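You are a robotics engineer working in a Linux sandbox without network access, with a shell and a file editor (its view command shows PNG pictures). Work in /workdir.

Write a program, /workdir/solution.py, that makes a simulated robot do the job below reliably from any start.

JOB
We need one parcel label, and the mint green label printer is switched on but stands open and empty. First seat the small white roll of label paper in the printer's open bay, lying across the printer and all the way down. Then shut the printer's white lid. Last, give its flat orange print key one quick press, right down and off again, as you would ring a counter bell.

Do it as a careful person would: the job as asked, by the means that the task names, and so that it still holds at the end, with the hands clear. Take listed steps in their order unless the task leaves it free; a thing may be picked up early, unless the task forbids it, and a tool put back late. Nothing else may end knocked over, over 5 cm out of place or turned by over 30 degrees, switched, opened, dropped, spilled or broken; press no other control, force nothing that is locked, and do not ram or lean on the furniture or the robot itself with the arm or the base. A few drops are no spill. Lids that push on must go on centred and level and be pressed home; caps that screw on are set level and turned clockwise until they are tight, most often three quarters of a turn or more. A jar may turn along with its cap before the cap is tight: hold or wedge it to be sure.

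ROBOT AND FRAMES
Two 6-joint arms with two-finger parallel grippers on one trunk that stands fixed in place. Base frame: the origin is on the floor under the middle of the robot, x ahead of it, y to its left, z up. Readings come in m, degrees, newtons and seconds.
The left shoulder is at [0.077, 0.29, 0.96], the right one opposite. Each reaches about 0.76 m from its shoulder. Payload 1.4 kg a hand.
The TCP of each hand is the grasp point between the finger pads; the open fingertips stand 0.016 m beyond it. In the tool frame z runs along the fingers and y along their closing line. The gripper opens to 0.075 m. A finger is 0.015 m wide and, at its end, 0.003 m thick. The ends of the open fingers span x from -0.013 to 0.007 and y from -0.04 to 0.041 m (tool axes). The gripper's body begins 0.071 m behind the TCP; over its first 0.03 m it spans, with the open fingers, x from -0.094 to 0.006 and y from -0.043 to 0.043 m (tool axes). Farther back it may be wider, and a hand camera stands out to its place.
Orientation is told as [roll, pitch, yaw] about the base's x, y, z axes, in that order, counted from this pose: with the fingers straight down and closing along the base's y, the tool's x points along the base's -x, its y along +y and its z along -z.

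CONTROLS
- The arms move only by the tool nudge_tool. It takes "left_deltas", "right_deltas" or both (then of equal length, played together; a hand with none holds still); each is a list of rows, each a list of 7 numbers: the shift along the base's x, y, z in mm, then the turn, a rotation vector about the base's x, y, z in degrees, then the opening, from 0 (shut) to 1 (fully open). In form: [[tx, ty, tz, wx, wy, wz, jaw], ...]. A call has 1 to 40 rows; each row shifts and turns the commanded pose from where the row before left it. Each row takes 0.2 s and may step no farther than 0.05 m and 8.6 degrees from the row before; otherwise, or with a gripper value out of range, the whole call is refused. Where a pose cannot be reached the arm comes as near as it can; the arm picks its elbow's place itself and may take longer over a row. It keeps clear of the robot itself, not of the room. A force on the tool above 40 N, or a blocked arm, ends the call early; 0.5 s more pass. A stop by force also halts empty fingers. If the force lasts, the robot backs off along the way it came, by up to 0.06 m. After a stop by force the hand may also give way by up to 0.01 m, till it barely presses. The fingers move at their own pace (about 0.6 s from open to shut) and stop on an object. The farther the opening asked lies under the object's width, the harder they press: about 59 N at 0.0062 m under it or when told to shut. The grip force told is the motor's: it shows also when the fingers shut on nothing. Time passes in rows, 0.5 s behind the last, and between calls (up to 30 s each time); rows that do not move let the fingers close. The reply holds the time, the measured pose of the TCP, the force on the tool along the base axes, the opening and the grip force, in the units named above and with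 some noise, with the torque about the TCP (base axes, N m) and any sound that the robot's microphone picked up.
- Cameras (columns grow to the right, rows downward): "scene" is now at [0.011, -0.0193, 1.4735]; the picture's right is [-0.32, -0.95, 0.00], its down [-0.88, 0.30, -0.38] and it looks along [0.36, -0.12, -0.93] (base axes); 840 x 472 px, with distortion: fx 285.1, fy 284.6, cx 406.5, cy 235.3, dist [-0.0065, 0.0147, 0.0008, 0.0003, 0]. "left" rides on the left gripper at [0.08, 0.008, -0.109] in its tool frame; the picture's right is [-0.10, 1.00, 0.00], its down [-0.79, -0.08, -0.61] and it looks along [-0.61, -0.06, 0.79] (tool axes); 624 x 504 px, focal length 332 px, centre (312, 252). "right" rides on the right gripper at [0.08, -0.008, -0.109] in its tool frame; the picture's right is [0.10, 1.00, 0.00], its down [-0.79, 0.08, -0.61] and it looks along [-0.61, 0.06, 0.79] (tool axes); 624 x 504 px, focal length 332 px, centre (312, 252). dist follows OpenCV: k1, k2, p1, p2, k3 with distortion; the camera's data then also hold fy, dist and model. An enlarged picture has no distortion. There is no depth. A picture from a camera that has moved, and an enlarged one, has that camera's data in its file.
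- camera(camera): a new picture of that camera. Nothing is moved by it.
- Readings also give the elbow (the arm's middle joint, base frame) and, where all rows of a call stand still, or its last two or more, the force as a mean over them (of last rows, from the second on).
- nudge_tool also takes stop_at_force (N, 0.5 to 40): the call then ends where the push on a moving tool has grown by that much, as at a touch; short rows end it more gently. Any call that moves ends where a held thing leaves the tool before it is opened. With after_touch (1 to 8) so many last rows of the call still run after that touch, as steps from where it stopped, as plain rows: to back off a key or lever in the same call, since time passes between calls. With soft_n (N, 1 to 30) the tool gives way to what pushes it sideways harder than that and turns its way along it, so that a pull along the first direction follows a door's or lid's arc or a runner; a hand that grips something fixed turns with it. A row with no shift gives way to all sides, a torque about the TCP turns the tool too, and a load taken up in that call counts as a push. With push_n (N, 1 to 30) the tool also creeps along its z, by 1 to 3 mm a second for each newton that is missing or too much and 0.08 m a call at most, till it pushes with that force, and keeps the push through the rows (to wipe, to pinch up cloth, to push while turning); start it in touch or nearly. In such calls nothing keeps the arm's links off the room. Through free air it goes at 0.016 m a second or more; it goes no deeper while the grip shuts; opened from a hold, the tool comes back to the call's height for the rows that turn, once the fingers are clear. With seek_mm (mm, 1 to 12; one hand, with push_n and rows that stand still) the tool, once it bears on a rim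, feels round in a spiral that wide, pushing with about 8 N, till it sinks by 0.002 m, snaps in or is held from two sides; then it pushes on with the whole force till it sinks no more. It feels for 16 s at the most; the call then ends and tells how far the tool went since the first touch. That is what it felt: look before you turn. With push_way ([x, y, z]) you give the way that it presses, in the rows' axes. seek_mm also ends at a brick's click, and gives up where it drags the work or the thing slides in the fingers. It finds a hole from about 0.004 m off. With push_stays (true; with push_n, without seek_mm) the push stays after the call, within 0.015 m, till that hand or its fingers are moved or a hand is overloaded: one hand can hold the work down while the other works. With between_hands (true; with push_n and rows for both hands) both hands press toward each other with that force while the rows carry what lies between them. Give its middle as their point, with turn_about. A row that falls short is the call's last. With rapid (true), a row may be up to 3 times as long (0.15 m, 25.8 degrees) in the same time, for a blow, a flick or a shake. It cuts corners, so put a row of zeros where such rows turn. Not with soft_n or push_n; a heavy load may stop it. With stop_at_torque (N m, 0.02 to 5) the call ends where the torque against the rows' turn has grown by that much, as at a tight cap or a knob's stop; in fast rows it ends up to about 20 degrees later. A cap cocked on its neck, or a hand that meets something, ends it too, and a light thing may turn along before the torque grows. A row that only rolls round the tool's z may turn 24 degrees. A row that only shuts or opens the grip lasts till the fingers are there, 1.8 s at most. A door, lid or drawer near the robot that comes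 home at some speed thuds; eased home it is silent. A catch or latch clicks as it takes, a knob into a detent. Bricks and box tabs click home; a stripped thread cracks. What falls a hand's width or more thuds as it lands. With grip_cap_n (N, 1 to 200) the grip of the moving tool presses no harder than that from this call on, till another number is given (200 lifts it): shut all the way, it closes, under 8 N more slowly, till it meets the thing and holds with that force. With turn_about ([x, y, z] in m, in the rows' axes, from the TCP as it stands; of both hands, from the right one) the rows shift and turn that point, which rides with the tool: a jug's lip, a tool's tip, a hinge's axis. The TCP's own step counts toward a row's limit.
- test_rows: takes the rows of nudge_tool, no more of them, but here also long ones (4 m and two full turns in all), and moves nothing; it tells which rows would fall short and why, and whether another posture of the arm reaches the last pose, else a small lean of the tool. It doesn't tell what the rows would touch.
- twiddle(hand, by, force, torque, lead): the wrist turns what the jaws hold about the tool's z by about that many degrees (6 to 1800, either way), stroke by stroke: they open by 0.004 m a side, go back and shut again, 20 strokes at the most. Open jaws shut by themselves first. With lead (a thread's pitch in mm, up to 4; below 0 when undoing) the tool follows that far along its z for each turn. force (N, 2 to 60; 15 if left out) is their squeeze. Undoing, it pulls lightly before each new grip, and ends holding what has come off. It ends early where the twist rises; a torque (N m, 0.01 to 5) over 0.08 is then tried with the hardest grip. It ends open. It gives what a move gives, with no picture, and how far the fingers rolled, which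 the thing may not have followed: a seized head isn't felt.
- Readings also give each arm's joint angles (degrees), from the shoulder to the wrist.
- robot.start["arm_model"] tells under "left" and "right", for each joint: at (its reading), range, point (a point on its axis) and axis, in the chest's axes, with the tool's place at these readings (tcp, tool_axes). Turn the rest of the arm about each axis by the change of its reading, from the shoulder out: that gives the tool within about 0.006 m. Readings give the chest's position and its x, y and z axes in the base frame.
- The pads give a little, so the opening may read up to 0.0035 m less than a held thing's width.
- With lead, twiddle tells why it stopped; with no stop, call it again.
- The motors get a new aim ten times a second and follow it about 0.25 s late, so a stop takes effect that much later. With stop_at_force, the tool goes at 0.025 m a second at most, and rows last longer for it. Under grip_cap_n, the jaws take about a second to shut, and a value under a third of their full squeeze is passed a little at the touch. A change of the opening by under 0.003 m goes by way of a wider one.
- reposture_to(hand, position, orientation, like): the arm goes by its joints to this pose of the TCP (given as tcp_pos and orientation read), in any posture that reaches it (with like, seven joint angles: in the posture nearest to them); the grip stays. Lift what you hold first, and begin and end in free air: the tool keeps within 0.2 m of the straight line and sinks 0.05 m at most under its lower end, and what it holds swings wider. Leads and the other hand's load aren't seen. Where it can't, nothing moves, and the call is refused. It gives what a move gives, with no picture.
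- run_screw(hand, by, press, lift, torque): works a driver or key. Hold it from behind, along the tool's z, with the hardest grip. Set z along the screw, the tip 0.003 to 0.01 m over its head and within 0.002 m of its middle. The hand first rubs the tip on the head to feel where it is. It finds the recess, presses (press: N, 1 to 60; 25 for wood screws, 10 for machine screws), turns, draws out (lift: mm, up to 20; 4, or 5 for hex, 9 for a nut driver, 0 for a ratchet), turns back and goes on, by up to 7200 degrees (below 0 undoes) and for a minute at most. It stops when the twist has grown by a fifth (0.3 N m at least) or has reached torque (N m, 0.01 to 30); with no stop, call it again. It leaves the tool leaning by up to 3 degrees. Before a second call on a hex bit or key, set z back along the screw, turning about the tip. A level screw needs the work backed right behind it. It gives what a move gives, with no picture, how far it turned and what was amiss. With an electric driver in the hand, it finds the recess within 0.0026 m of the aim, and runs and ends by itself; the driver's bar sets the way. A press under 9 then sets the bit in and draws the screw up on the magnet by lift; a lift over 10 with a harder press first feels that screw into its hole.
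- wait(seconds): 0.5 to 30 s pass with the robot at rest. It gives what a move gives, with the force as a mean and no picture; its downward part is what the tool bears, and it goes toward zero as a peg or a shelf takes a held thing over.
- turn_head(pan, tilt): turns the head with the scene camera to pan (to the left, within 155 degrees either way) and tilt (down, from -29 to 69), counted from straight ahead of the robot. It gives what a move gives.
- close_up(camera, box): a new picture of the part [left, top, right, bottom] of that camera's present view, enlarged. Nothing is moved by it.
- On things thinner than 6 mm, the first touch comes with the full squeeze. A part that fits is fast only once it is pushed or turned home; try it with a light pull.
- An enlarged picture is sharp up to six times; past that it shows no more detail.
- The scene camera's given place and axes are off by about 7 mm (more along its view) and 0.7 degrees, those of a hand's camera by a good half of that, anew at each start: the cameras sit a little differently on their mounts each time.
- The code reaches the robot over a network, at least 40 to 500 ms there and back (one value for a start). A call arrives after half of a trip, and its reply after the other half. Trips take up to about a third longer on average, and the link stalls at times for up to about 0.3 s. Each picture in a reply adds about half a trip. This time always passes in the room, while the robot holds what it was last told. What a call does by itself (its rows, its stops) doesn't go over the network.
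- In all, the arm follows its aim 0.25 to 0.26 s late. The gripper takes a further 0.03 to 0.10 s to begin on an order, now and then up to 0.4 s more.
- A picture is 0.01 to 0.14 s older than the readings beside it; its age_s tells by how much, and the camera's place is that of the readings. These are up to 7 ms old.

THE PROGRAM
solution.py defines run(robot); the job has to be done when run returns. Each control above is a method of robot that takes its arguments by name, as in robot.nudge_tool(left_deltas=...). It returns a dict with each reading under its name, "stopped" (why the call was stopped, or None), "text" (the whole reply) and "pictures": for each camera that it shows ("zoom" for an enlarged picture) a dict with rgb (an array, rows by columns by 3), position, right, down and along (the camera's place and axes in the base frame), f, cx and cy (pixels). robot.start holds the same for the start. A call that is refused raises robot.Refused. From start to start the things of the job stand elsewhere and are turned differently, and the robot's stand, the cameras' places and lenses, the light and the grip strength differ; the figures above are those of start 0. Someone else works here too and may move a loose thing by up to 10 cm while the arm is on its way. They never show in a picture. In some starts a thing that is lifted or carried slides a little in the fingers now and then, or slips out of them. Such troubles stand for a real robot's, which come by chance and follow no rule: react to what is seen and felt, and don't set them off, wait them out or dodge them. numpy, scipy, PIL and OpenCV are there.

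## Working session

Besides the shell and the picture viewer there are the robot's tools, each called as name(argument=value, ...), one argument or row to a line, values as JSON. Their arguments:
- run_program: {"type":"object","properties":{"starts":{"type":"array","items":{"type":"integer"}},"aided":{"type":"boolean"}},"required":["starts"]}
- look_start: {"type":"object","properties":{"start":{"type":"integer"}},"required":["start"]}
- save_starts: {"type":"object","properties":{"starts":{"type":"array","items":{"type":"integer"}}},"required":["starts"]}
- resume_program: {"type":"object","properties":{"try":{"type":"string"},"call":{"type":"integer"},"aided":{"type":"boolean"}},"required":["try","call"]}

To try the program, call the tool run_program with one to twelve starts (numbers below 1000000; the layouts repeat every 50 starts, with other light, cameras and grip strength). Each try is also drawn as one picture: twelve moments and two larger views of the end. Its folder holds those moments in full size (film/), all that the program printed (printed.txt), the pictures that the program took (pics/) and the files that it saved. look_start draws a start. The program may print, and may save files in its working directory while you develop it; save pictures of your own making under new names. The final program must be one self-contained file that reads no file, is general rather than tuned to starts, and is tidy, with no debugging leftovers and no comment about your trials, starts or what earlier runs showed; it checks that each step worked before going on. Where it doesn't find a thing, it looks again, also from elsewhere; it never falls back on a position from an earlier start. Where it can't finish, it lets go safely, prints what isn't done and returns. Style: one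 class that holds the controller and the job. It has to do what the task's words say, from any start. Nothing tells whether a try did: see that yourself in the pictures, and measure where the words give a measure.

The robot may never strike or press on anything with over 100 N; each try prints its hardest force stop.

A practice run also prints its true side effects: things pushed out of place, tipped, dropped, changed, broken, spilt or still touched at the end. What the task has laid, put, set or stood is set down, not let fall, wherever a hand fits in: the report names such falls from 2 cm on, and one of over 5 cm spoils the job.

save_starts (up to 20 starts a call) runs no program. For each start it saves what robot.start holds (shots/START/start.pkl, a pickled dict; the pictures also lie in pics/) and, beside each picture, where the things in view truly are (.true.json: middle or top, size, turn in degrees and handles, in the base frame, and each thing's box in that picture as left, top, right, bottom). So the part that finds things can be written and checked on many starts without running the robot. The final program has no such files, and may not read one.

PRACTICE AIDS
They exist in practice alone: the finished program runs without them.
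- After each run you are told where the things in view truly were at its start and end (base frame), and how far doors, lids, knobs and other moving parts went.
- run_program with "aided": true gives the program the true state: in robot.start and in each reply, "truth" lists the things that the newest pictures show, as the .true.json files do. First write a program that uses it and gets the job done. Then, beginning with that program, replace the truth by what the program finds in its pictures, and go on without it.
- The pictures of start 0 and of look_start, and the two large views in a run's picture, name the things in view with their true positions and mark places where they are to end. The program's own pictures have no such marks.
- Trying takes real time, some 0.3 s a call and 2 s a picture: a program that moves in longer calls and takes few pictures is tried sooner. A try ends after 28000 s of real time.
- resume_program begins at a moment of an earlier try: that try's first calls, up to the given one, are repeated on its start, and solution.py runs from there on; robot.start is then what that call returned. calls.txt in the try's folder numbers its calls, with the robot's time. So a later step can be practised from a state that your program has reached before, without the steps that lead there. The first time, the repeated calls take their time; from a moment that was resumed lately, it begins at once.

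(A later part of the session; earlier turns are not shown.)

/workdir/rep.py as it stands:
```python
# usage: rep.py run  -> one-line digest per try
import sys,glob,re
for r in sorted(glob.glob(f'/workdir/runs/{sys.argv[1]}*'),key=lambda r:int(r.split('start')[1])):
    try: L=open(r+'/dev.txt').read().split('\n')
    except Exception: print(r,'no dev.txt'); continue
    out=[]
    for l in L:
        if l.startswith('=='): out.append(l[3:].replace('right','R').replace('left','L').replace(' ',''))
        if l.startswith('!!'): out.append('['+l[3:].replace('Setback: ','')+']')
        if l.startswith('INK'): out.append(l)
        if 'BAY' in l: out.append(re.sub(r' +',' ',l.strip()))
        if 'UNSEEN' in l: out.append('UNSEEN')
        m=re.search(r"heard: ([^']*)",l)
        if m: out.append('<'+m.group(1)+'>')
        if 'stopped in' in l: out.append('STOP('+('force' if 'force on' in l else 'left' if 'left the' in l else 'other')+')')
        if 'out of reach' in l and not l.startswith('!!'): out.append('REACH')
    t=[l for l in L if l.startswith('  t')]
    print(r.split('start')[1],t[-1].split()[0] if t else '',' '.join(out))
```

View /workdir/runs/061_start169/film.png

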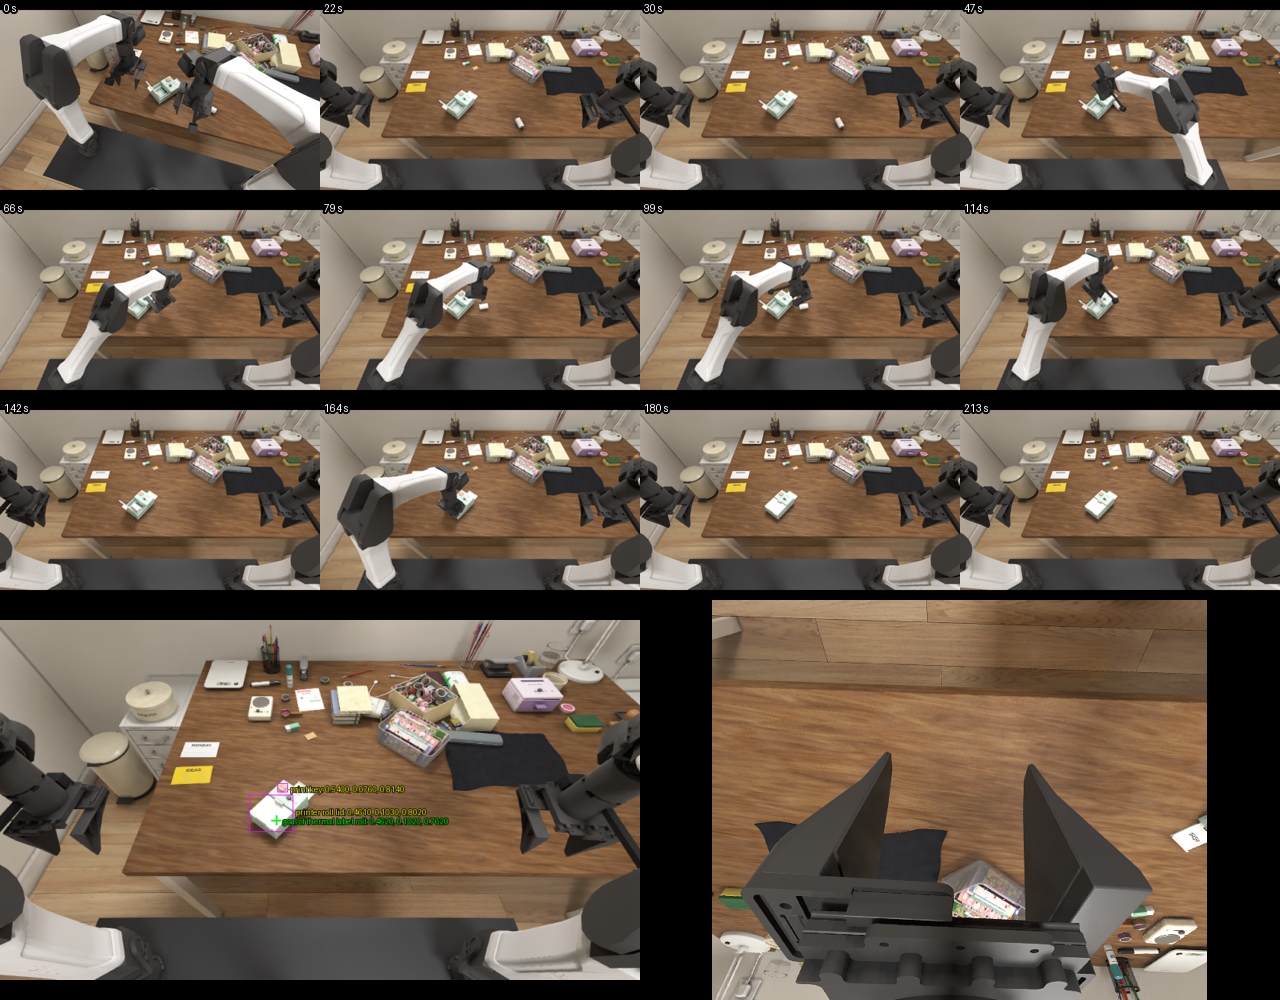

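```bash
cd /workdir && awk '/== tap_key/{p=1} p' runs/068_start211/dev.txt | cut -c1-200 | head -24; cat xg.py; cat xh.py | head -60
```

```text
== tap_key
  t114.6 l n18 d [ 342 -417  -90] Fz 0.2 op 0.0748 e 62   miss [-1.6 -0.6  2.3]
view 24 left 0.99 <0.90/310> printer [579.8  83.8 743.3] y-82.4 [-1.  -2.7] tip [ 66.5   2.5 156.5]
  t118.4 l n1 d [0 0 0] Fz -0.2 op 0.0 e 62  
  t125.3 l n31 d [ 27  -7 -52] Fz -0.1 op 0.0 e 56   miss [-1.4  3.3 -2.3]
view 25 left 0.99 printer [586.7  87.4 743.9] y-82.0 [-1.4 -1.7] tip [ 74.2  24.4 105.5]
  t126.8 l n2 d [  3   4 -19] Fz 0.9 op 0.0 e 58   miss [-0.7 -0.7  0.8]
  t127.9 l n2 d [ -1  -1 -13] Fz 0.6 op 0.0 e 58   miss [-0.7  0.2 -2. ]
view 26 left 0.99 printer [587.6  87.3 743.9] y-82.0 [-1.4 -1.7] tip [75.2 29.8 78.7]
  t129.1 l n1 d [ 0  0 -3] Fz 0.7 op 0.0 e 59  
  t131.4 l n7 d [ 5 -2 26] Fz -1.7 op 0.0 e 58  ['heard: click, click']
  t132.7 l n3 d [ 1 -2 24] Fz -1.6 op 0.0 e 54   miss [ 0.  -0.9 -2.7]
view 27 left 0.99 printer [586.7  86.6 744.8] y-82.0 [-1.5 -1.7] tip [ 75.4  33.2 106.5]
INK None
== peer_at
  t141.9 l n22 d [-375  424  129] Fz 1.0 op 0.0 e 98   miss [2.4 0.4 4.6]
  t143.2 l n1 d [0 0 0] Fz 1.2 op 0.0748 e 98  
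  t147.6 r n18 d [ 340  355 -151] Fz 0.6 op 0.075 e 36   miss [ 1.6 -2.   6.6]
view 28 right 0.99 printer [583.6  81.3 745.1] y-81.8 [ 0.5 -0.7] tip [161.6 -13.6  94. ]
INK True
!! The print key clicked more than once: it may have bounced.
  t153.4 r n18 d [-342 -355  148] Fz -0.4 op 0.075 e 100   miss [ 2.5  0.4 -1. ]

V1 = [(-.5,0),(-2,1),(-2.5,3),(-2.5,5.5),(8,-3),(25,-1)]
def _place(hand, printer, rot, opening=0.0):
    points = hand_points(opening); ends = carry(pose(rotation=rot), points[points[:, 2] > 0.012])
    w = np.exp((ends[:, 2:].min() - ends[:, 2:]) / 0.001)
    return pose(KEY - (w * ends).sum(0) / w.sum(), rot)
def _rot(hand, printer, pitch, sideways, roll):
    out = carry(printer, KEY[None])[0] - arm_base(hand)
    return printer[:3, :3].T @ turn(Z, np.degrees(np.arctan2(out[1], out[0]))) @ turn(Y, -pitch) @ turn(X, sideways) @ turn(Z, roll) @ DOWN
def _send(self, hand, poses, **o):
    rows = []; k = 2.9 if o.get('rapid') else 1
    for corner in poses:
        for target in between(self.aim[hand], corner, 0.049 * k, 8.4 * k):
            shift, spin = target[:3, 3] - self.aim[hand][:3, 3], turn_vector(target[:3, :3] @ self.aim[hand][:3, :3].T)
            rows.append([*(shift / MM).tolist(), *spin.tolist(), float(self.opening[hand] / FULL_OPENING)]); self.aim[hand] = target
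    t = self.reading['time_s']
    self.reading = self.robot.nudge_tool(**{f"{hand}_deltas": rows}, **o)
    _LOG.append(dict(kind='tap', hand=hand, rows=rows, reading={k: v for k, v in self.reading.items() if k not in ('pictures', 'truth')}))
    if self.reading["stopped"] or "out of reach" in self.reading["text"]:
        self.aim[hand] = self.tool(hand)
        if 'after_touch' not in o: raise Setback("stopped")
def _taps(self, hand, rot, variants, reps):
    def height(): return carry(inverse(self.printer) @ self.tool(hand), hand_points(self.opening[hand]))[:, 2].min() - KEY[2]
    def rows(stroke, drop, v={}):
        T = np.transpose(stroke); heights, forces = T[:2]; tool = self.tool(hand); lv = levers(hand, tool)
        leads = np.outer(forces, np.degrees(lv / JOINT_STIFFNESS) * np.where(np.arange(6) > 2, v.get('wl', 1), v.get('al', 1)))
        aims = lifted(self.aim[hand], heights * MM - drop)
        if len(T) > 2: aims = shifted(aims, np.outer(T[2] * MM, -inward(hand, tool)))
        return tool_at(hand, joints_for(hand, aims) + leads)
    res = {k: '' for k in variants}
    self.set_opening(hand, 0); self.travel(hand, self.printer @ shifted(_place(hand, self.printer, rot), 0.04 * Z)); self.look(hand)
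    for rep in range(reps):
        for i, (name, v) in enumerate(variants.items()):
            off = (v['off'] if 'off' in v else (-1.5, 0, 1.5)[rep % 3]) * MM
            self.opening[hand] = v.get('open', 0) * MM
            out = -inward(hand, self.tool(hand)); a, b = v.get('at', (0, 0))
            base = _place(hand, self.printer, rot, self.opening[hand])
            def above(h): return shifted(self.printer @ shifted(base, h * Z), (a * out + b * np.cross(Z, out)) * MM)
            try:
                self.move(hand, above(0.024))
                if i == 0 and rep % 5 == 0: self.move(hand, above(0.012)); self.look(hand); self.move(hand, above(0.024))
                self.move(hand, above(0.012))
                start = v.get('start', 6.5) * MM
                for _ in range(4):
                    if height() + off > start + 0.002: self.follow(hand, rows([(max(start - height() - off, -0.004) / MM, 0)], 0))
                h = height() + off
                if 'fn' in v: n = v['fn'](self, hand, h, rows, v)
                else:
                    R = v.get('rows', V1); pre = [(h / 2 / MM, 0, 0)[:len(R[0])]] * v.get('pre', 1)
                    _send(self, hand, rows(pre + R, h, v), **v.get('o', {})); n = self.reading['text'].count('click')
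                res[name] += str(n).replace('1', '.')
            except Setback:
                res[name] += 'S'; self.lift(hand)
    self.move(hand, shifted(self.tool(hand), 0.02 * Z))
    lv = levers(hand, self.tool(hand))
    _print(hand[0], 'lean', round(np.degrees(np.arccos(-rot[2, 2]))), 'xz', round(rot[2, 0], 2), 'yz', round(rot[2, 1], 2), 'e', round(joints_for(hand, self.tool(hand))[2]), 'lev', np.round(lv[1:] * 1e3).astype(int), f'n{reps}', *[f'{k}:{v.replace(".", "")}' for k, v in res.items()])
def _run(self):
    self.park_both(); self.survey(); self.seated = True
    for _ in range(3):
        if self.lid > 4: self.attempt(self.shut_lid); self.withdraw(); self.survey()
    _experiment(self)
LabelJob.run = _run
def _go(self, variants, reps, posture=None, hand=None):
    hand = hand or best_plan(plan_tap, self.handicaps('key'), self.printer).hand
    get = lambda: plan_tap(hand, self.printer).pose[:3, :3] if posture is None else _rot(hand, self.printer, *posture)
    tool = _place(hand, self.printer, get())
    if joint_room(hand, self.printer @ lifted(tool, np.r_[-0.01, TAP_LOOKS])).min() < 2: return _print(posture, 'no')
    self.sight_printer(hand, self.printer @ shifted(tool, TAP_LOOKS[0] * Z))
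    if posture: _print(posture, end=' ')
    _taps(self, hand, get(), variants, reps)
TA = [(-3.0,-0.6),(-1.1,-0.1),(-3.8,0.2),(-5.4,0.5),(-5.9,2.0),(4.3,0.1),(11.3,-1.4),(25,-1)]
TB = [(-1.9,-1.4,2.4),(-2.0,-0.3,1.8),(0.7,0.5,4.2),(-3.7,1.1,3.6),(0,2.4,0.8),(11,-1.2,0.1),(11.9,-3.3,-1),(25,-1,0)]
def _stroke(self, hand, h, R):
    "R rows: (height mm over the key by the arm or None to stay, N down, N inward, mm down by the wrist alone)"
    t = self.tool(hand); out = -inward(hand, t); A = np.array([-Z, -out]); q = joints_for(hand, t)
    J = A @ (carry(tool_at(hand, q + 0.01 * np.eye(6)), FINGERTIP[None])[:, 0] - carry(tool_at(hand, q), FINGERTIP[None])[0]).T / np.radians(0.01)
    H = np.array([0 if r[0] is None else r[0] * MM - h for r in R]); R = np.array([(list(r) + [0, 0])[1:4] for r in R], float)
    W = J[0] * (np.arange(6) > 2); W = W / (W @ W)
    return tool_at(hand, joints_for(hand, lifted(self.aim[hand], H)) + np.degrees(R[:, :2] @ J / JOINT_STIFFNESS + np.outer(R[:, 2] * MM, W)))
def _two(land, release, split=True, **k):
    def fn(self, hand, h, rows, v):
        L = land(h / MM) if callable(land) else land
        P = _stroke(self, hand, h, L + release); c = lambda: self.reading['text'].count('click')
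        if not split: _send(self, hand, P); return c()
        _send(self, hand, P[:len(L)]); n = c(); _send(self, hand, P[len(L):])
        return ('.' if n == 1 else str(n)) + 'r' * min(c(), 1)
    return dict(fn=fn, **k)

def _taps(self, hand, plan, variants, reps):
    def above(height): return self.printer @ shifted(plan.pose, height * Z)
    def height(): return carry(inverse(self.printer) @ self.tool(hand), hand_points(self.opening[hand]))[:, 2].min() - KEY[2]
    def rows(stroke, drop, v={}):
        heights, forces = np.transpose(stroke)[:2]; tool = self.tool(hand); lv = levers(hand, tool)
        heights = heights * MM - drop; czz = (lv ** 2 / JOINT_STIFFNESS).sum()
        wl = np.degrees(lv / JOINT_STIFFNESS) * (np.arange(6) > 2)
        q = joints_for(hand, tool); d = np.diff(carry(tool_at(hand, np.array([q, q + 0.1 * wl])), FINGERTIP[None])[:, 0], axis=0)[0]
        side = unit(d * (1, 1, 0))
        if v.get('along'):
            forces = forces + np.maximum(-heights, 0) / czz; heights = np.maximum(heights, 0)
        drag = np.array(v.get('drag', [0] * len(stroke))) * MM
        leads = np.outer(forces, np.degrees(lv / JOINT_STIFFNESS))
        return tool_at(hand, joints_for(hand, shifted(lifted(self.aim[hand], heights), np.outer(drag, side))) + leads)
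    res = {k: '' for k in variants}
    self.set_opening(hand, 0); self.travel(hand, above(TAP_LOOKS[0])); self.look(hand)
    for rep in range(reps):
        for i, (name, v) in enumerate(variants.items()):
            off = (-1.5, 0, 1.5)[rep % 3] * MM
            try:
                self.opening[hand] = v.get('open', 0)
                self.move(hand, above(0.024)); self.move(hand, above(0.012))
                if i == 0 and rep % 5 == 0: self.look(hand)
                start = v.get('start', 6.5) * MM
                for _ in range(4):
                    if height() + off > start + 0.002: self.follow(hand, rows([(max(start - height() - off, -0.004) / MM, 0)], 0))
                h = height() + off; c = self.clicks
                if 'cut' in v:
                    R = rows([(h / 2 / MM, 0)] + v['rows'], h, v); self.follow(hand, R[:v['cut'] + 1]); n = self.reading['text'].count('click')
                    self.follow(hand, R[-2:]); res[name] += str(n).replace('1', '.') + '+' * self.reading['text'].count('click'); continue
                if 'fn' in v: v['fn'](self, hand, h, rows)
                else: self.follow(hand, rows([(h / 2 / MM, 0)] * v.get('pre', 1) + v['rows'], h, v))
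                res[name] += str(self.reading['text'].count('click')).replace('1', '.')
            except Setback:
                res[name] += 'S'; self.lift(hand)
    self.move(hand, above(0.04))
    lv = levers(hand, self.tool(hand)); R = plan.pose[:3, :3]
    _print(hand[0], 'lean', round(np.degrees(np.arccos(-R[2, 2]))), 'xz', round(R[2, 0], 2), 'yz', round(R[2, 1], 2), 'e', round(joints_for(hand, self.tool(hand))[2]), 'lev', np.round(lv[1:] * 1e3).astype(int), *[f'{k} {len(v)}:{v.replace(".", "")}' for k, v in res.items() if k != '_'])
def _run(self):
    self.park_both(); self.survey(); self.seated = True
    for _ in range(3):
        if self.lid > 4: self.attempt(self.shut_lid); self.withdraw(); self.survey()
    _experiment(self)
def _both(self, variants, reps, planner=None, which=None):
    planner = planner or plan_tap
    hands = sorted((h for h in SIDES if planner(h, self.printer, limit=12).hand), key=lambda h: planner(h, self.printer).cost)
    for hand in (hands if which is None else [hands[which]]):
        plan = planner(hand, self.printer, limit=12)
        if not plan.hand: continue
        self.sight_printer(hand, self.printer @ shifted(plan.pose, TAP_LOOKS[0] * Z))
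        plan = planner(hand, self.printer)
        if plan.hand: _taps(self, hand, plan, variants, reps)
        self.withdraw(); self.survey()
LabelJob.run = _run
V0 = [(-.5,0),(-2,1),(-2.5,3),(-2.5,5.5),(5,0),(25,0)]
def _posture(hand, printer, pitch, sideways, roll):
    out = carry(printer, KEY[None])[0] - arm_base(hand)
    rot = printer[:3, :3].T @ turn(Z, np.degrees(np.arctan2(out[1], out[0]))) @ turn(Y, -pitch) @ turn(X, sideways) @ turn(Z, roll) @ DOWN
    points = hand_points(0); ends = carry(pose(rotation=rot), points[points[:, 2] > 0.012])
```

```bash
cd /workdir && for n in 040 041 042 043 044 045 046 047 048 049 050 051 052 053 054; do f=$(ls -d runs/${n}_* | head -1); echo "=== $n: $(ls -d runs/${n}_* | sed 's/.*start//' | tr '\n' ' ')"; awk '/^def _experiment/{p=1} p' $f/solution.py | cut -c1-330 | head -9; cat runs/${n}_*/printed.txt | cut -c1-170 | head -7; done
```

```text
=== 040: 111 
-2 1  5.3:0z1.9F3/0 6.7:0z4.0F2/0 5.9:0z3.2F2/0
-2 2  5.3:1z-2.0F1/0 8.4:1z-2.2F3/0 6.6:1z-2.0F2/0
-2 3  5.9:1z-3.3F3/0 4.7:1z-3.5F4/0 4.3:1z-3.2F5/0
-2 4  2.0:1z-4.7F6/0 6.0:1z-4.6F6/0 2.7:1z-4.7F7/0 6.3:1z-4.1F7/0 7.8:1z-5.0F8/0 7.1:1z-4.4F7/0
-2 6  7.6:2 6.1:1 7.8:1 7.4:1 6.2:1 6.2:1
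-1 1  5.6:0z1.1F2/0 7.4:0z0.1F2/0 8.5:0z1.8F1/0
-1 2  7.2:1z-3.3F3/0 5.3:1z-3.0F3/0 7.1:0z-1.5F3/0
=== 041: 102 105 111 116 
def _experiment(self):
    _both(self, {
     'V0': dict(rows=V0),
     'vert': dict(rows=V0, mode='vert'),
     'weak': dict(rows=[(-.5,0),(-2,1),(-2.5,2),(-2.5,3),(5,0),(25,0)]),
     'open': dict(rows=V0, open=0.006),
    }, 15)
l lean 26 xz 0.34 yz 0.27 e 60 mm/N 6.8 V0 ............... vert 33SS44433S2324S weak ............... open ....2..........
r lean 38 xz 0.21 yz -0.57 e 72 mm/N 10.1 V0 2....2......... vert S444S4SSS4SSSS4 weak ..........22... open ...............
l lean 49 xz 0.22 yz 0.72 e 57 mm/N 11.5 V0 ........2.22.2. vert 44444S444444444 weak 22322222.2..... open ...3.2...2.....
r lean 31 xz 0.15 yz 0.49 e 81 mm/N 8.2 V0 ..........0SSSS vert 3S4..S4420SSSSS weak ...2..2..0SSSSS open ....2.....SSSSS
l lean 35 xz 0.16 yz 0.55 e 69 mm/N 8.5 V0 2.........2.... vert 44322SSSS4SSSSS weak ....2.......... open ...............
r lean 33 xz 0.13 yz -0.52 e 78 mm/N 7.3 V0 .....0......... vert 434004440044444 weak ..2.0....0..... open ....0..........
l lean 31 xz 0.35 yz 0.38 e 96 mm/N 5.5 V0 ............... vert SSSSS4S4S4S4SSS weak ............... open ...............
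=== 042: 102 105 111 
def _experiment(self):
    _both(self, {
     'V0': dict(rows=V0),
     'along': dict(rows=V0, along=True),
     'drag': dict(rows=V0, drag=[0,1,4,7,10,4,4]),
     'push': dict(rows=V0, drag=[0,-.5,-2,-3.5,-5,-2,-2]),
    }, 15)
l lean 26 xz 0.34 yz 0.27 e 61 mm/N 6.7 V0 ........2...... along .22............ drag ............... push ..2.....2......
r lean 37 xz 0.22 yz -0.57 e 55 mm/N 10.3 V0 .2.......S..... along 2..2.....2222.. drag 32..2.22..22... push ...3..2S2......
l lean 49 xz 0.22 yz 0.72 e 50 mm/N 12.1 V0 .....2.2.222.2. along .....22...2..2. drag .22.....S22..2. push 2.2.2......2...
r lean 30 xz 0.15 yz 0.48 e 53 mm/N 8.8 V0 ..........2.... along 2..2........222 drag 2S.2....2...2.. push ..2............
l lean 35 xz 0.15 yz 0.55 e 55 mm/N 9.1 V0 ............... along .......22...... drag ......2.2...... push ........2...2..
r lean 31 xz 0.15 yz -0.5 e 48 mm/N 8.9 V0 2.............. along ..2.........2.. drag .4....S..3..... push ......2...22..2
=== 043: 102 105 
def _experiment(self):
    _both(self, {
     'slow': dict(rows=[(-.5,0),(-1.5,0),(-2.5,0),(-3,.3),(-3,.7),(-3,1.2),(-3,2),(-3,3),(-3,4.5),(5,0),(25,0)]),
     'deep0': dict(rows=[(-1,0),(-3.5,0),(-6,0),(-6,2.5),(-6,5),(5,0),(25,0)]),
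     'cut2': dict(rows=V0, cut=2),
     'cut3': dict(rows=V0, cut=3),
     'cut4': dict(rows=V0, cut=4),
     'V0': dict(rows=V0),
    }, 24, which=-1)
r lean 37 xz 0.22 yz -0.57 e 55 mm/N 10.5 slow .........22............. deep0 ...2.....2..2....22..... cut2 ...0.2.0....0...0....+.2. cut3 ......+.........+.......2. cut4
l lean 48 xz 0.22 yz 0.72 e 50 mm/N 12.1 slow ................2....2.. deep0 ...........2......2...22 cut2 .........00.0....0.22000 cut3 .+....+.+....+.....+...+.+..+...+
=== 044: 108 116 
def _experiment(self):
    _scan(self, [(-12,0,0),(0,0,0),(10,0,0),(20,0,0),(32,0,0),(20,0,85),(8,0,85)], {
     'cut4': dict(rows=V0, cut=4),
     'V0': dict(rows=V0),
    }, 12)
(-12, 0, 0) no
(0, 0, 0) no
(10, 0, 0) no
(20, 0, 0) no
(32, 0, 0) r lean 34 xz -0.55 yz 0.03 e 45 mm/N 6.6 cut4 .....2...2.. V0 .........2..
(20, 0, 85) r lean 21 xz -0.06 yz -0.36 e 31 mm/N 6.3 cut4 .....22..... V0 ......2.....
(8, 0, 85) no
=== 045: 102 105 
def _experiment(self):
    _both(self, {
     'F1': dict(rows=[(-8,0),(15,0),(30,0)], pre=0),
     'F2': dict(rows=[(-14,0),(20,0),(35,0)], pre=0),
     'F3': dict(rows=[(-2,2),(10,-2),(25,0)], pre=0),
     'F4': dict(rows=[(-1,0),(-2,3),(10,-2),(25,0)]),
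     'G1': dict(rows=V0[:4] + [(8,-3),(25,-1),(30,0)]),
     'G2': dict(rows=V0[:4] + [(-2.5,2),(1,0),(6,0),(14,0),(25,0)]),
    }, 24, which=-1)
r lean 37 xz 0.22 yz -0.57 e 55 mm/N 10.4 F1 0000..00.0..0........0.. F2 ..2..2........S..S.2...2 F3 ..2.22.22.22...224.S.2.2 F4 ...S2.........2...S....2 G1 22.......2...
l lean 49 xz 0.22 yz 0.72 e 49 mm/N 12.2 F1 00002.0..000000......... F2 ...0......0............. F3 2.2...2.......32....2..2 F4 S..222.22.2...2......... G1 ..............
=== 046: 102 105 111 
def _experiment(self):
    _split(self, {
     'L0': V0[:4],
     'L1': [(-.5,0),(-3,0),(-5,0),(-5,2.5),(-5,5)],
     'L2': [(-1,0),(-4,.2),(-4,.2),(-4,.2),(-4,2.5),(-4,5)],
     'L3': [(-.5,0),(-2,0),(-3,.2),(-3,.5),(-3,.8),(-3,1.2),(-3,1.6),(-3,2.2),(-3,3),(-3,5)],
    }, {
     'R0': V0[4:],
     'R1': [(8,-3),(25,-1)],
r lean 37 xz 0.22 yz -0.57 e 54 mm/N 10.5
L0 40:2S22 L1 40:22S2222222222 L2 40:232222222S222 L3 40:2222 R0 38: R1 40: R2 40:111111 R3r 39:
l lean 48 xz 0.22 yz 0.72 e 50 mm/N 12.1
L0 40:2 L1 40:222 L2 40:222222 L3 40:22222 R0 40:111 R1 40: R2 40:112 R3r 40:1
r lean 31 xz 0.15 yz -0.5 e 49 mm/N 8.9
L0 40:22222222 L1 40:22222S2 L2 40:2S22322SS L3 40:222322 R0 39: R1 39: R2 39: R3r 39:
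=== 047: 105 111 
def _experiment(self):
    _scan(self, [(40,0,0),(50,0,0),(62,0,0),(30,13,90),(30,-13,90),(44,13,90),(44,-13,90),(40,-9,45),(40,9,45)], {'V1': dict(rows=V1)}, 30)
(40, 0, 0) r lean 39 xz -0.63 yz 0.02 e 41 lev [618 384 132   0   0] V1 30:2222222222
(50, 0, 0) r lean 48 xz -0.75 yz 0.03 e 68 lev [615 411 167  -1   0] V1 30:22222222
(62, 0, 0) r lean 60 xz -0.87 yz 0.04 e 85 lev [618 430 205   3   0] V1 30:000000000000000000000000000000
(30, 13, 90) r lean 30 xz -0.21 yz -0.46 e 42 lev [615 382 130  -3  23] V1 30:222
(30, -13, 90) no
(44, 13, 90) r lean 43 xz -0.17 yz -0.66 e 76 lev [613 417 181  -4  31] V1 30:2
(44, -13, 90) r lean 43 xz 0.16 yz -0.67 e 65 lev [604 388 146 -77  30] V1 30:
=== 048: 102 105 111 14 26 27 28 3 31 33 8 9 
def _experiment(self):
    _both(self, {'V1': dict(rows=V1)}, 24, which=0)
l lean 31 xz -0.08 yz 0.51 e 82 lev [557 384 145   3  25] V1 24:22
r lean 40 xz -0.03 yz 0.64 e 72 lev [610 410 169  -8 -30] V1 24:22
r lean 42 xz -0.02 yz 0.67 e 69 lev [624 417 175  -5 -30] V1 24:22222
r lean 29 xz -0.08 yz -0.47 e 80 lev [530 356 115   5  20] V1 24:22
l lean 39 xz -0.04 yz -0.63 e 77 lev [597 408 170  -5 -30] V1 24:22
l lean 24 xz -0.09 yz -0.39 e 126 lev [365 334 113  -5 -20] V1 24:22
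r lean 44 xz -0.01 yz -0.69 e 72 lev [617 410 173   6  30] V1 24:2
=== 049: 33 8 
0 ['click'] None
None
[ WARN:0@265.783] global loadsave.cpp:1063 imwrite_ Unsupported depth image for selected encoder is fallbacked to CV_8U.
[('thermal label roll', [0.696, -0.012, 0.778]), ('printer roll bay', None), ('printer roll lid', [0.699, -0.009, 0.802]), ('print key', [0.634, -0.061, 0.814])]
1 ['click, click'] None
None
[('thermal label roll', [0.696, -0.012, 0.778]), ('printer roll bay', None), ('printer roll lid', [0.699, -0.009, 0.802]), ('print key', [0.634, -0.061, 0.814])]
=== 050: 111 33 
def _experiment(self):
    _go(self, {'base': {}, 'out': dict(at=(4,0)), 'in': dict(at=(-4,0)), 'lft': dict(at=(0,4)), 'rgt': dict(at=(0,-4)),
      'hi': dict(off=-4), 'lo': dict(off=4), 'w.6': dict(wl=0.6), 'w1.4': dict(wl=1.4), 'open': dict(open=8)}, 14)
r lean 42 xz -0.02 yz 0.67 e 69 lev [625 412 173  -4 -30] n14 base:2 out:22 in:2 lft: rgt: hi:2222 lo:2 w.6:233 w1.4:22222 open:22
r lean 40 xz -0.0 yz -0.65 e 74 lev [610 411 173   5  30] n14 base:22 out:222 in:232 lft:222 rgt:222322 hi:22 lo: w.6:22222 w1.4:222 open:222222
=== 051: 111 33 
def _experiment(self):
    _go(self, {'A': dict(rows=TA, pre=0, start=4), 'B': dict(rows=TB, pre=0, start=4), 'A3': dict(rows=TA[:4] + [(-5.9, 3)] + TA[5:], pre=0, start=4), 'V1s': dict(start=4)}, 33)
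r lean 42 xz -0.02 yz 0.67 e 71 lev [620 413 175  -5 -30] n33 A:2200 B:222232220 A3:2322 V1s:22
r lean 41 xz -0.01 yz -0.65 e 77 lev [603 409 173   6  30] n33 A:2222 B:2222 A3:22S222222S2 V1s:22222222222222
=== 052: 116 33 
def _experiment(self):
    hand = best_plan(plan_tap, self.handicaps('key'), self.printer).hand
    tool = plan_tap(hand, self.printer).pose
    self.sight_printer(hand, self.printer @ shifted(tool, TAP_LOOKS[0] * Z))
    tool = plan_tap(hand, self.printer).pose
    above = lambda h: self.printer @ shifted(tool, h * Z)
    self.set_opening(hand, 0); self.travel(hand, above(0.04)); self.look(hand)
    tip = lambda: carry(self.tool(hand), FINGERTIP[None])[0]
    for name in ('hold', 'out', 'in', 'side', 'hold', 'out', 'in', 'up', 'up'):
hold: 1(-0.1,0.3,3.0) 0(-0.1,0.3,3.1) 0(-0.1,0.3,3.1) 0(-0.1,0.3,3.1) 0(-0.1,0.3,3.1) 0(-0.1,0.3,3.1) 0
out: 1(-0.7,0.7,3.1) 0(-0.5,0.2,2.6) 0(-0.4,-0.3,2.6) 0(0.2,-0.9,2.4) 2(4.5,-0.3,1.0) 1(8.9,0.3,-0.7) 2
in: 1(0.4,0.6,4.5) 0(0.1,-0.1,4.6) 0(-0.0,0.6,4.9) 0(-0.6,1.4,5.1) 0(-0.9,1.5,5.2) 0(-1.9,0.7,6.1) 0
side: 1(0.2,0.0,3.4) 0(0.1,1.0,3.1) 0(0.2,1.3,3.0) 0(0.3,1.7,3.0) 0(0.1,2.7,3.0) 0(0.3,3.8,3.0) 0
hold: 1(-0.6,-0.3,3.6) 0(-0.5,-0.6,3.6) 0(-0.5,-0.6,3.6) 0(-0.5,-0.6,3.6) 0(-0.5,-0.6,3.6) 0(-0.5,-0.7,3.6) 0
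out: 1(-0.9,0.2,3.4) 0(-0.8,0.0,3.4) 0(-0.6,-0.1,3.1) 0(0.1,-0.4,2.8) 3(4.0,0.0,2.2) 2(7.8,0.3,1.2) 1
in: 1(-0.5,1.0,3.2) 0(-0.5,0.0,3.5) 0(-0.7,0.7,3.5) 0(-1.2,0.8,3.9) 0(-2.3,-0.4,4.6) 0(-2.5,0.6,4.5) 0
=== 053: 111 33 
def _experiment(self):
    R1 = [(8, -3), (25, -1)]
    _go(self, {'V1': _two(lambda h: [(h / 2, 0), (-.5, 0), (-2, 1), (-2.5, 3), (-2.5, 5.5)], R1),
       'in': _two(lambda h: [(h / 2, 0), (-.5, 0), (-2, .5, .5), (-2.5, 2, 1.4), (-2.5, 3.5, 2.4)], [(8, 0, 0), (25, 0)]),
       'wr': _two(lambda h: [(None, 0, 0, h * .6), (None, 0, 0, h + 3), (None, 0, 0, h + 9), (None, 1, 0, h + 15)], [(8, 0), (25, 0)], start=4, at=(4, 0)),
       'slow': _two(lambda h: [(h / 2, 0), (0, 0), (-2, 0), (-2, .5), (-2, 1), (-2, 2), (-2, 3)], [(-2, 1), (0, -1), (25, -1)])}, 27)
r lean 42 xz -0.02 yz 0.67 e 72 lev [618 409 172  -4 -30] n27 V1:2r2r in:222r222r wr:33222r2222222r224r3r4r233322223 slow:rrr2rrrrrr
r lean 41 xz -0.0 yz -0.65 e 78 lev [602 406 173   4  30] n27 V1:22 in:222222r2 wr:233r22222r233322r4223332323 slow:rrr2222r
=== 054: 0 10 13 14 18 19 21 27 36 38 4 8 
def _experiment(self):
    global plan_tap
    _go(self, {'A': {}}, 21)
    self.withdraw(); self.survey(); plan_tap = _planB
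    _go(self, {'B': {}}, 21)
l lean 28 xz 0.35 yz 0.31 e 66 lev [536 327  82 -98  14] n21 A:
l lean 20 xz -0.22 yz -0.27 e 42 lev [550 327  75  31 -14] n21 B:33
r lean 29 xz 0.35 yz -0.32 e 89 lev [478 312  82 -98  14] n21 A:222
r lean 16 xz -0.23 yz -0.15 e 53 lev [493 283  30 -23   6] n21 B:
l lean 24 xz 0.31 yz 0.27 e 75 lev [516 329  86 -96  15] n21 A:2
l lean 19 xz 0.28 yz 0.16 e 62 lev [514 307  58 -96  10] n21 B:22
r lean 30 xz 0.36 yz -0.35 e 73 lev [520 323  83 -97  14] n21 A:
```

run_program(
  starts=[200,201,202,203,204,206,207,208,210,212,214,215],
  aided=true,
)

```text
start 200: the program ran to its end; ended at 154 s after 86 calls; force stops 0; side effects: none; picture: runs/069_start200/film.png
truly, at the start (base frame, m): thermal label roll middle [0.458, -0.218, 0.766], turned 41.0 degrees; printer roll bay top [0.546, 0.029, 0.762], turned 129.0 degrees; printer roll lid middle [0.505, -0.004, 0.846], turned to 105.0 degrees (shut 0.0, open 105.0); print key middle [0.589, 0.099, 0.813], slid to -0.0 (shut 0.0, open 0.002); printer power switch middle [0.602, 0.058, 0.813], slid to 0.012 (shut 0.0, open 0.012); label printer middle [0.592, 0.065, 0.779], turned 129.0 degrees
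truly, at the end (base frame, m): printer roll bay top [0.546, 0.029, 0.762], turned 129.0 degrees; printer roll lid middle [0.545, 0.028, 0.802], turned to -0.0 degrees (shut 0.0, open 105.0); print key middle [0.588, 0.099, 0.814], slid to -0.0 (shut 0.0, open 0.002)
truly, parts that move: printer roll lid turns from 0 (shut) to 105 (open) degrees: 105 at the start, -0 to 105 on the way, -0 at the end; print key slides from 0 (shut) to 2 (open) mm: -0 at the start, -0 to -0 on the way, -0 at the end; printer power switch slides from 0 (shut) to 12 (open) mm: 12 at the start, 12 to 12 on the way, 12 at the end; wax warmer switch slides from 0 (shut) to 12 (open) mm: 0 at the start, 0 to 0 on the way, 0 at the end

start 201: the program ran to its end; ended at 138 s after 82 calls; force stops 0; side effects: none; picture: runs/069_start201/film.png
truly, at the start (base frame, m): thermal label roll middle [0.569, -0.216, 0.766], turned -20.0 degrees; printer roll bay top [0.546, -0.111, 0.762], turned 152.0 degrees; printer roll lid middle [0.521, -0.158, 0.846], turned to 105.0 degrees (shut 0.0, open 105.0); print key middle [0.557, -0.03, 0.813], slid to -0.0 (shut 0.0, open 0.002); printer power switch middle [0.586, -0.062, 0.813], slid to 0.012 (shut 0.0, open 0.012); label printer middle [0.573, -0.06, 0.779], turned 152.0 degrees
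truly, at the end (base frame, m): printer roll lid middle [0.545, -0.113, 0.802], turned to -0.0 degrees (shut 0.0, open 105.0); print key middle [0.558, -0.03, 0.814], slid to -0.0 (shut 0.0, open 0.002)
truly, parts that move: printer roll lid turns from 0 (shut) to 105 (open) degrees: 105 at the start, -0 to 105 on the way, -0 at the end; print key slides from 0 (shut) to 2 (open) mm: -0 at the start, -0 to -0 on the way, -0 at the end; printer power switch slides from 0 (shut) to 12 (open) mm: 12 at the start, 12 to 12 on the way, 12 at the end

start 202: the program ran to its end; ended at 155 s after 91 calls; force stops 0; side effects: none; picture: runs/069_start202/film.png
truly, at the start (base frame, m): thermal label roll middle [0.566, -0.119, 0.766], turned 143.0 degrees; printer roll bay top [0.53, 0.044, 0.762], turned 107.0 degrees; printer roll lid middle [0.48, 0.028, 0.846], turned to 105.0 degrees (shut 0.0, open 105.0); print key middle [0.596, 0.093, 0.813], slid to -0.0 (shut 0.0, open 0.002); printer power switch middle [0.593, 0.05, 0.813], slid to 0.012 (shut 0.0, open 0.012); label printer middle [0.586, 0.061, 0.779], turned 107.0 degrees
truly, at the end (base frame, m): printer roll bay top [0.53, 0.044, 0.762], turned 107.0 degrees; printer roll lid middle [0.529, 0.043, 0.802], turned to -0.0 degrees (shut 0.0, open 105.0); print key middle [0.596, 0.093, 0.814], slid to -0.0 (shut 0.0, open 0.002)
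truly, parts that move: printer roll lid turns from 0 (shut) to 105 (open) degrees: 105 at the start, -0 to 105 on the way, -0 at the end; print key slides from 0 (shut) to 2 (open) mm: -0 at the start, -0 to -0 on the way, -0 at the end; printer power switch slides from 0 (shut) to 12 (open) mm: 12 at the start, 12 to 12 on the way, 12 at the end

start 203: the program ran to its end; ended at 109 s after 64 calls; force stops 0; side effects: none; picture: runs/069_start203/film.png
truly, at the start (base frame, m): thermal label roll middle [0.598, -0.131, 0.766], turned 145.0 degrees; printer roll bay top [0.53, 0.095, 0.762], turned 26.0 degrees; printer roll lid middle [0.507, 0.143, 0.846], turned to 105.0 degrees (shut 0.0, open 105.0); print key middle [0.589, 0.037, 0.813], slid to -0.0 (shut 0.0, open 0.002); printer power switch middle [0.546, 0.034, 0.813], slid to 0.012 (shut 0.0, open 0.012); label printer middle [0.556, 0.042, 0.779], turned 26.0 degrees
truly, at the end (base frame, m): printer roll bay top [0.53, 0.095, 0.762], turned 26.0 degrees; printer roll lid middle [0.529, 0.097, 0.802], turned to -0.0 degrees (shut 0.0, open 105.0); print key middle [0.589, 0.038, 0.814], slid to -0.0 (shut 0.0, open 0.002)
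truly, parts that move: printer roll lid turns from 0 (shut) to 105 (open) degrees: 105 at the start, -0 to 105 on the way, -0 at the end; print key slides from 0 (shut) to 2 (open) mm: -0 at the start, -0 to -0 on the way, -0 at the end; printer power switch slides from 0 (shut) to 12 (open) mm: 12 at the start, 12 to 12 on the way, 12 at the end

start 204: the program ran to its end; ended at 104 s after 58 calls; force stops 0; side effects: none; picture: runs/069_start204/film.png
truly, at the start (base frame, m): thermal label roll middle [0.408, -0.094, 0.766], turned 9.0 degrees; printer roll lid middle [0.393, 0.169, 0.846], turned to 105.0 degrees (shut 0.0, open 105.0); print key middle [0.525, 0.158, 0.813], slid to -0.0 (shut 0.0, open 0.002); printer power switch middle [0.499, 0.124, 0.813], slid to 0.012 (shut 0.0, open 0.012); label printer middle [0.499, 0.136, 0.779], turned 73.0 degrees
truly, at the end (base frame, m): printer roll bay top [0.444, 0.153, 0.762], turned 73.0 degrees; printer roll lid middle [0.443, 0.153, 0.802], turned to -0.0 degrees (shut 0.0, open 105.0); print key middle [0.526, 0.157, 0.814], slid to -0.0 (shut 0.0, open 0.002); printer power switch middle [0.5, 0.123, 0.813], slid to 0.012 (shut 0.0, open 0.012); label printer middle [0.5, 0.136, 0.779], turned 73.0 degrees
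truly, parts that move: printer roll lid turns from 0 (shut) to 105 (open) degrees: 105 at the start, -0 to 105 on the way, -0 at the end; print key slides from 0 (shut) to 2 (open) mm: -0 at the start, -0 to -0 on the way, -0 at the end; printer power switch slides from 0 (shut) to 12 (open) mm: 12 at the start, 12 to 12 on the way, 12 at the end

start 206: the program ran to its end; ended at 104 s after 63 calls; force stops 0; side effects: none; picture: runs/069_start206/film.png
truly, at the start (base frame, m): thermal label roll middle [0.38, -0.166, 0.766], turned 90.0 degrees; printer roll bay top [0.525, 0.128, 0.762], turned 11.0 degrees; printer roll lid middle [0.515, 0.181, 0.846], turned to 105.0 degrees (shut 0.0, open 105.0); print key middle [0.567, 0.058, 0.813], slid to -0.0 (shut 0.0, open 0.002); printer power switch middle [0.525, 0.065, 0.813], slid to 0.012 (shut 0.0, open 0.012); label printer middle [0.536, 0.071, 0.779], turned 11.0 degrees; index card middle [0.69, 0.29, 0.751], turned -87.0 degrees
truly, at the end (base frame, m): printer roll bay top [0.525, 0.128, 0.762], turned 11.0 degrees; printer roll lid middle [0.525, 0.13, 0.802], turned to -0.0 degrees (shut 0.0, open 105.0); print key middle [0.567, 0.058, 0.814], slid to -0.0 (shut 0.0, open 0.002)
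truly, parts that move: printer roll lid turns from 0 (shut) to 105 (open) degrees: 105 at the start, -0 to 105 on the way, -0 at the end; print key slides from 0 (shut) to 2 (open) mm: -0 at the start, -0 to -0 on the way, -0 at the end; printer power switch slides from 0 (shut) to 12 (open) mm: 12 at the start, 12 to 12 on the way, 12 at the end; wax warmer switch slides from 0 (shut) to 12 (open) mm: 0 at the start, 0 to 0 on the way, 0 at the end

start 207: the program ran to its end; ended at 108 s after 62 calls; force stops 0; side effects: none; picture: runs/069_start207/film.png
truly, at the start (base frame, m): thermal label roll middle [0.482, -0.315, 0.766], turned -159.0 degrees; printer roll bay top [0.499, 0.018, 0.762], turned 34.0 degrees; printer roll lid middle [0.47, 0.063, 0.846], turned to 105.0 degrees (shut 0.0, open 105.0); print key middle [0.565, -0.03, 0.813], slid to -0.0 (shut 0.0, open 0.002); printer power switch middle [0.524, -0.04, 0.813], slid to 0.012 (shut 0.0, open 0.012); label printer middle [0.532, -0.03, 0.779], turned 34.0 degrees
truly, at the end (base frame, m): thermal label roll middle [0.499, 0.018, 0.778], turned -145.0 degrees; printer roll bay top [0.499, 0.018, 0.762], turned 34.0 degrees; printer roll lid middle [0.499, 0.019, 0.802], turned to -0.0 degrees (shut 0.0, open 105.0); print key middle [0.566, -0.03, 0.814], slid to -0.0 (shut 0.0, open 0.002)
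truly, parts that move: printer roll lid turns from 0 (shut) to 105 (open) degrees: 105 at the start, -0 to 105 on the way, -0 at the end; print key slides from 0 (shut) to 2 (open) mm: -0 at the start, -0 to -0 on the way, -0 at the end; printer power switch slides from 0 (shut) to 12 (open) mm: 12 at the start, 12 to 12 on the way, 12 at the end

start 208: the program ran to its end; ended at 102 s after 58 calls; force stops 0; side effects: none; picture: runs/069_start208/film.png
truly, at the start (base frame, m): thermal label roll middle [0.358, -0.039, 0.766], turned -33.0 degrees; printer roll bay top [0.459, 0.142, 0.762], turned -141.0 degrees; printer roll lid middle [0.492, 0.101, 0.846], turned to 105.0 degrees (shut 0.0, open 105.0); print key middle [0.389, 0.185, 0.813], slid to -0.0 (shut 0.0, open 0.002); printer power switch middle [0.43, 0.198, 0.813], slid to 0.012 (shut 0.0, open 0.012); label printer middle [0.422, 0.188, 0.779], turned -141.0 degrees; index card middle [0.64, 0.39, 0.751], turned -87.0 degrees
truly, at the end (base frame, m): thermal label roll middle [0.458, 0.142, 0.778], turned 39.0 degrees; printer roll bay top [0.459, 0.142, 0.762], turned -141.0 degrees; printer roll lid middle [0.46, 0.141, 0.802], turned to -0.0 degrees (shut 0.0, open 105.0); print key middle [0.389, 0.185, 0.814], slid to -0.0 (shut 0.0, open 0.002); printer power switch middle [0.43, 0.198, 0.813], slid to 0.012 (shut 0.0, open 0.012); label printer middle [0.423, 0.188, 0.779], turned -141.0 degrees
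truly, parts that move: printer roll lid turns from 0 (shut) to 105 (open) degrees: 105 at the start, -0 to 105 on the way, -0 at the end; print key slides from 0 (shut) to 2 (open) mm: -0 at the start, -0 to -0 on the way, -0 at the end; printer power switch slides from 0 (shut) to 12 (open) mm: 12 at the start, 12 to 12 on the way, 12 at the end

start 210: the program ran to its end; ended at 110 s after 58 calls; force stops 0; side effects: none; picture: runs/069_start210/film.png
truly, at the start (base frame, m): thermal label roll middle [0.454, -0.162, 0.766], turned 30.0 degrees; printer roll bay top [0.397, -0.005, 0.762], turned 65.0 degrees; printer roll lid middle [0.349, 0.017, 0.846], turned to 105.0 degrees (shut 0.0, open 105.0); print key middle [0.479, -0.013, 0.813], slid to -0.0 (shut 0.0, open 0.002); printer power switch middle [0.448, -0.043, 0.813], slid to 0.012 (shut 0.0, open 0.012); label printer middle [0.45, -0.03, 0.779], turned 65.0 degrees
truly, at the end (base frame, m): thermal label roll middle [0.397, -0.006, 0.778], turned 65.0 degrees; printer roll bay top [0.397, -0.005, 0.762], turned 65.0 degrees; printer roll lid middle [0.396, -0.005, 0.802], turned to -0.0 degrees (shut 0.0, open 105.0); print key middle [0.479, -0.013, 0.814], slid to -0.0 (shut 0.0, open 0.002)
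truly, parts that move: printer roll lid turns from 0 (shut) to 105 (open) degrees: 105 at the start, -0 to 105 on the way, -0 at the end; print key slides from 0 (shut) to 2 (open) mm: -0 at the start, -0 to -0 on the way, -0 at the end; printer power switch slides from 0 (shut) to 12 (open) mm: 12 at the start, 12 to 12 on the way, 12 at the end

start 212: the program ran to its end; ended at 106 s after 57 calls; force stops 0; side effects: none; picture: runs/069_start212/film.png
truly, at the start (base frame, m): thermal label roll middle [0.523, -0.33, 0.766], turned 10.0 degrees; printer roll bay top [0.478, -0.09, 0.762], turned -158.0 degrees; printer roll lid middle [0.498, -0.139, 0.846], turned to 105.0 degrees (shut 0.0, open 105.0); print key middle [0.423, -0.029, 0.813], slid to -0.0 (shut 0.0, open 0.002); printer power switch middle [0.466, -0.028, 0.813], slid to 0.012 (shut 0.0, open 0.012); label printer middle [0.456, -0.036, 0.779], turned -158.0 degrees
truly, at the end (base frame, m): printer roll bay top [0.478, -0.09, 0.762], turned -158.0 degrees; printer roll lid middle [0.479, -0.091, 0.802], turned to -0.0 degrees (shut 0.0, open 105.0); print key middle [0.423, -0.029, 0.814], slid to -0.0 (shut 0.0, open 0.002)
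truly, parts that move: printer roll lid turns from 0 (shut) to 105 (open) degrees: 105 at the start, -0 to 105 on the way, -0 at the end; print key slides from 0 (shut) to 2 (open) mm: -0 at the start, -0 to -0 on the way, -0 at the end; printer power switch slides from 0 (shut) to 12 (open) mm: 12 at the start, 12 to 12 on the way, 12 at the end

start 214: the program ran to its end; ended at 104 s after 59 calls; force stops 0; side effects: none; picture: runs/069_start214/film.png
truly, at the start (base frame, m): thermal label roll middle [0.554, -0.279, 0.766], turned -70.0 degrees; printer roll bay top [0.47, 0.047, 0.762], turned -165.0 degrees; printer roll lid middle [0.484, -0.004, 0.846], turned to 105.0 degrees (shut 0.0, open 105.0); print key middle [0.423, 0.114, 0.813], slid to -0.0 (shut 0.0, open 0.002); printer power switch middle [0.466, 0.11, 0.813], slid to 0.012 (shut 0.0, open 0.012); label printer middle [0.455, 0.104, 0.779], turned -165.0 degrees
truly, at the end (base frame, m): thermal label roll middle [0.471, 0.046, 0.778], turned 15.0 degrees; printer roll bay top [0.47, 0.047, 0.762], turned -165.0 degrees; printer roll lid middle [0.471, 0.046, 0.802], turned to -0.0 degrees (shut 0.0, open 105.0); print key middle [0.423, 0.114, 0.814], slid to -0.0 (shut 0.0, open 0.002); printer power switch middle [0.466, 0.11, 0.813], slid to 0.012 (shut 0.0, open 0.012); label printer middle [0.455, 0.104, 0.779], turned -165.0 degrees
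truly, parts that move: printer roll lid turns from 0 (shut) to 105 (open) degrees: 105 at the start, -0 to 105 on the way, -0 at the end; print key slides from 0 (shut) to 2 (open) mm: -0 at the start, -0 to -0 on the way, -0 at the end; printer power switch slides from 0 (shut) to 12 (open) mm: 12 at the start, 12 to 12 on the way, 12 at the end

start 215: the program ran to its end; ended at 158 s after 82 calls; force stops 0; side effects: none; picture: runs/069_start215/film.png
truly, at the start (base frame, m): thermal label roll middle [0.498, -0.255, 0.766], turned -46.0 degrees; printer roll bay top [0.481, 0.153, 0.762], turned 141.0 degrees; printer roll lid middle [0.447, 0.112, 0.846], turned to 105.0 degrees (shut 0.0, open 105.0); print key middle [0.508, 0.231, 0.813], slid to -0.0 (shut 0.0, open 0.002); printer power switch middle [0.529, 0.194, 0.813], slid to 0.012 (shut 0.0, open 0.012); label printer middle [0.518, 0.199, 0.779], turned 141.0 degrees
truly, at the end (base frame, m): printer roll bay top [0.481, 0.153, 0.762], turned 141.0 degrees; printer roll lid middle [0.48, 0.152, 0.802], turned to -0.0 degrees (shut 0.0, open 105.0); print key middle [0.508, 0.231, 0.814], slid to -0.0 (shut 0.0, open 0.002); printer power switch middle [0.529, 0.194, 0.813], slid to 0.012 (shut 0.0, open 0.012); label printer middle [0.518, 0.199, 0.779], turned 141.0 degrees
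truly, parts that move: printer roll lid turns from 0 (shut) to 105 (open) degrees: 105 at the start, -0 to 105 on the way, -0 at the end; print key slides from 0 (shut) to 2 (open) mm: -0 at the start, -0 to -0 on the way, -0 at the end; printer power switch slides from 0 (shut) to 12 (open) mm: 12 at the start, 12 to 12 on the way, 12 at the end
```

```bash
cd /workdir && python3 rep.py 069 | cut -c1-520
```

```text
200 t154.1 pickR10 lay_downL25 pickL25 seatL BAY [-0.4 0.8 27.7] [-0. -0.6] True true [-0.1 1.4 28. ] shut_lid <click> tap_key <click> INK True
201 t137.6 pickRends lay_downR25 pickR25 seatR BAY [ 1.1 -1.5 28.2] [-0.3 0.1] True true [ 0.5 -0.9 28. ] shut_lid <click> tap_key <click> INK True
202 t154.8 pickRends [the roll is not where it was.] pickR40 lay_downL30 pickL30 seatL BAY [-2.2 0.3 28.7] [ 0.1 -0.6] True true [-2.2 -0.4 28. ] shut_lid <click> tap_key <click> INK True
203 t108.5 pickR35 seatR BAY [-0.3 2.6 27.7] [ 0.2 -0.1] True true [-0.9 2.7 28. ] shut_lid <click> tap_key <click> INK None peer_at INK True
204 t103.5 pickL15 seatL BAY [ 1.1 0.3 27.9] [0.5 0.6] True true [ 1.9 0.6 28. ] shut_lid <click> tap_key <click> INK True
206 t104.3 pickL30 seatL BAY [ 1.2 -0.1 27.7] [ 1.4 -0.2] True true [ 1. -0.2 28. ] shut_lid <click> tap_key <click> INK None peer_at INK True
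207 t107.9 pickR20 seatR BAY [-0.5 -0.3 27.9] [-0.7 0.1] True true [ 0. 0. 28.] shut_lid <click> tap_key <click> INK True
208 t102.2 pickL5 seatL BAY [ 0.8 1. 28.2] [-0.4 -1. ] True true [ 0.6 0.8 28. ] shut_lid <click> tap_key <click> INK True
210 t109.8 pickR10 seatR BAY [-0.6 -1.2 28.9] [-0.5 0.9] True true [ 0.4 -0.9 28. ] shut_lid <click> tap_key <click> INK True
212 t105.5 pickR5 seatR BAY [-0.7 -0.3 28.1] [ 0.2 -0.2] True true [ 0. 0. 28.] shut_lid <click> tap_key <click> INK True
214 t104.4 pickR20 seatR BAY [-2.2 0.2 28.8] [-0.2 -1.3] True true [-1.2 -0.7 28. ] shut_lid <click> tap_key <click> INK True
215 t157.6 pickR10 lay_downL5 pickL5 seatL BAY [ 0.6 0.4 28. ] [-0.2 -0.1] True true [ 1.6 1.3 28. ] shut_lid <click> tap_key <click> INK True
```

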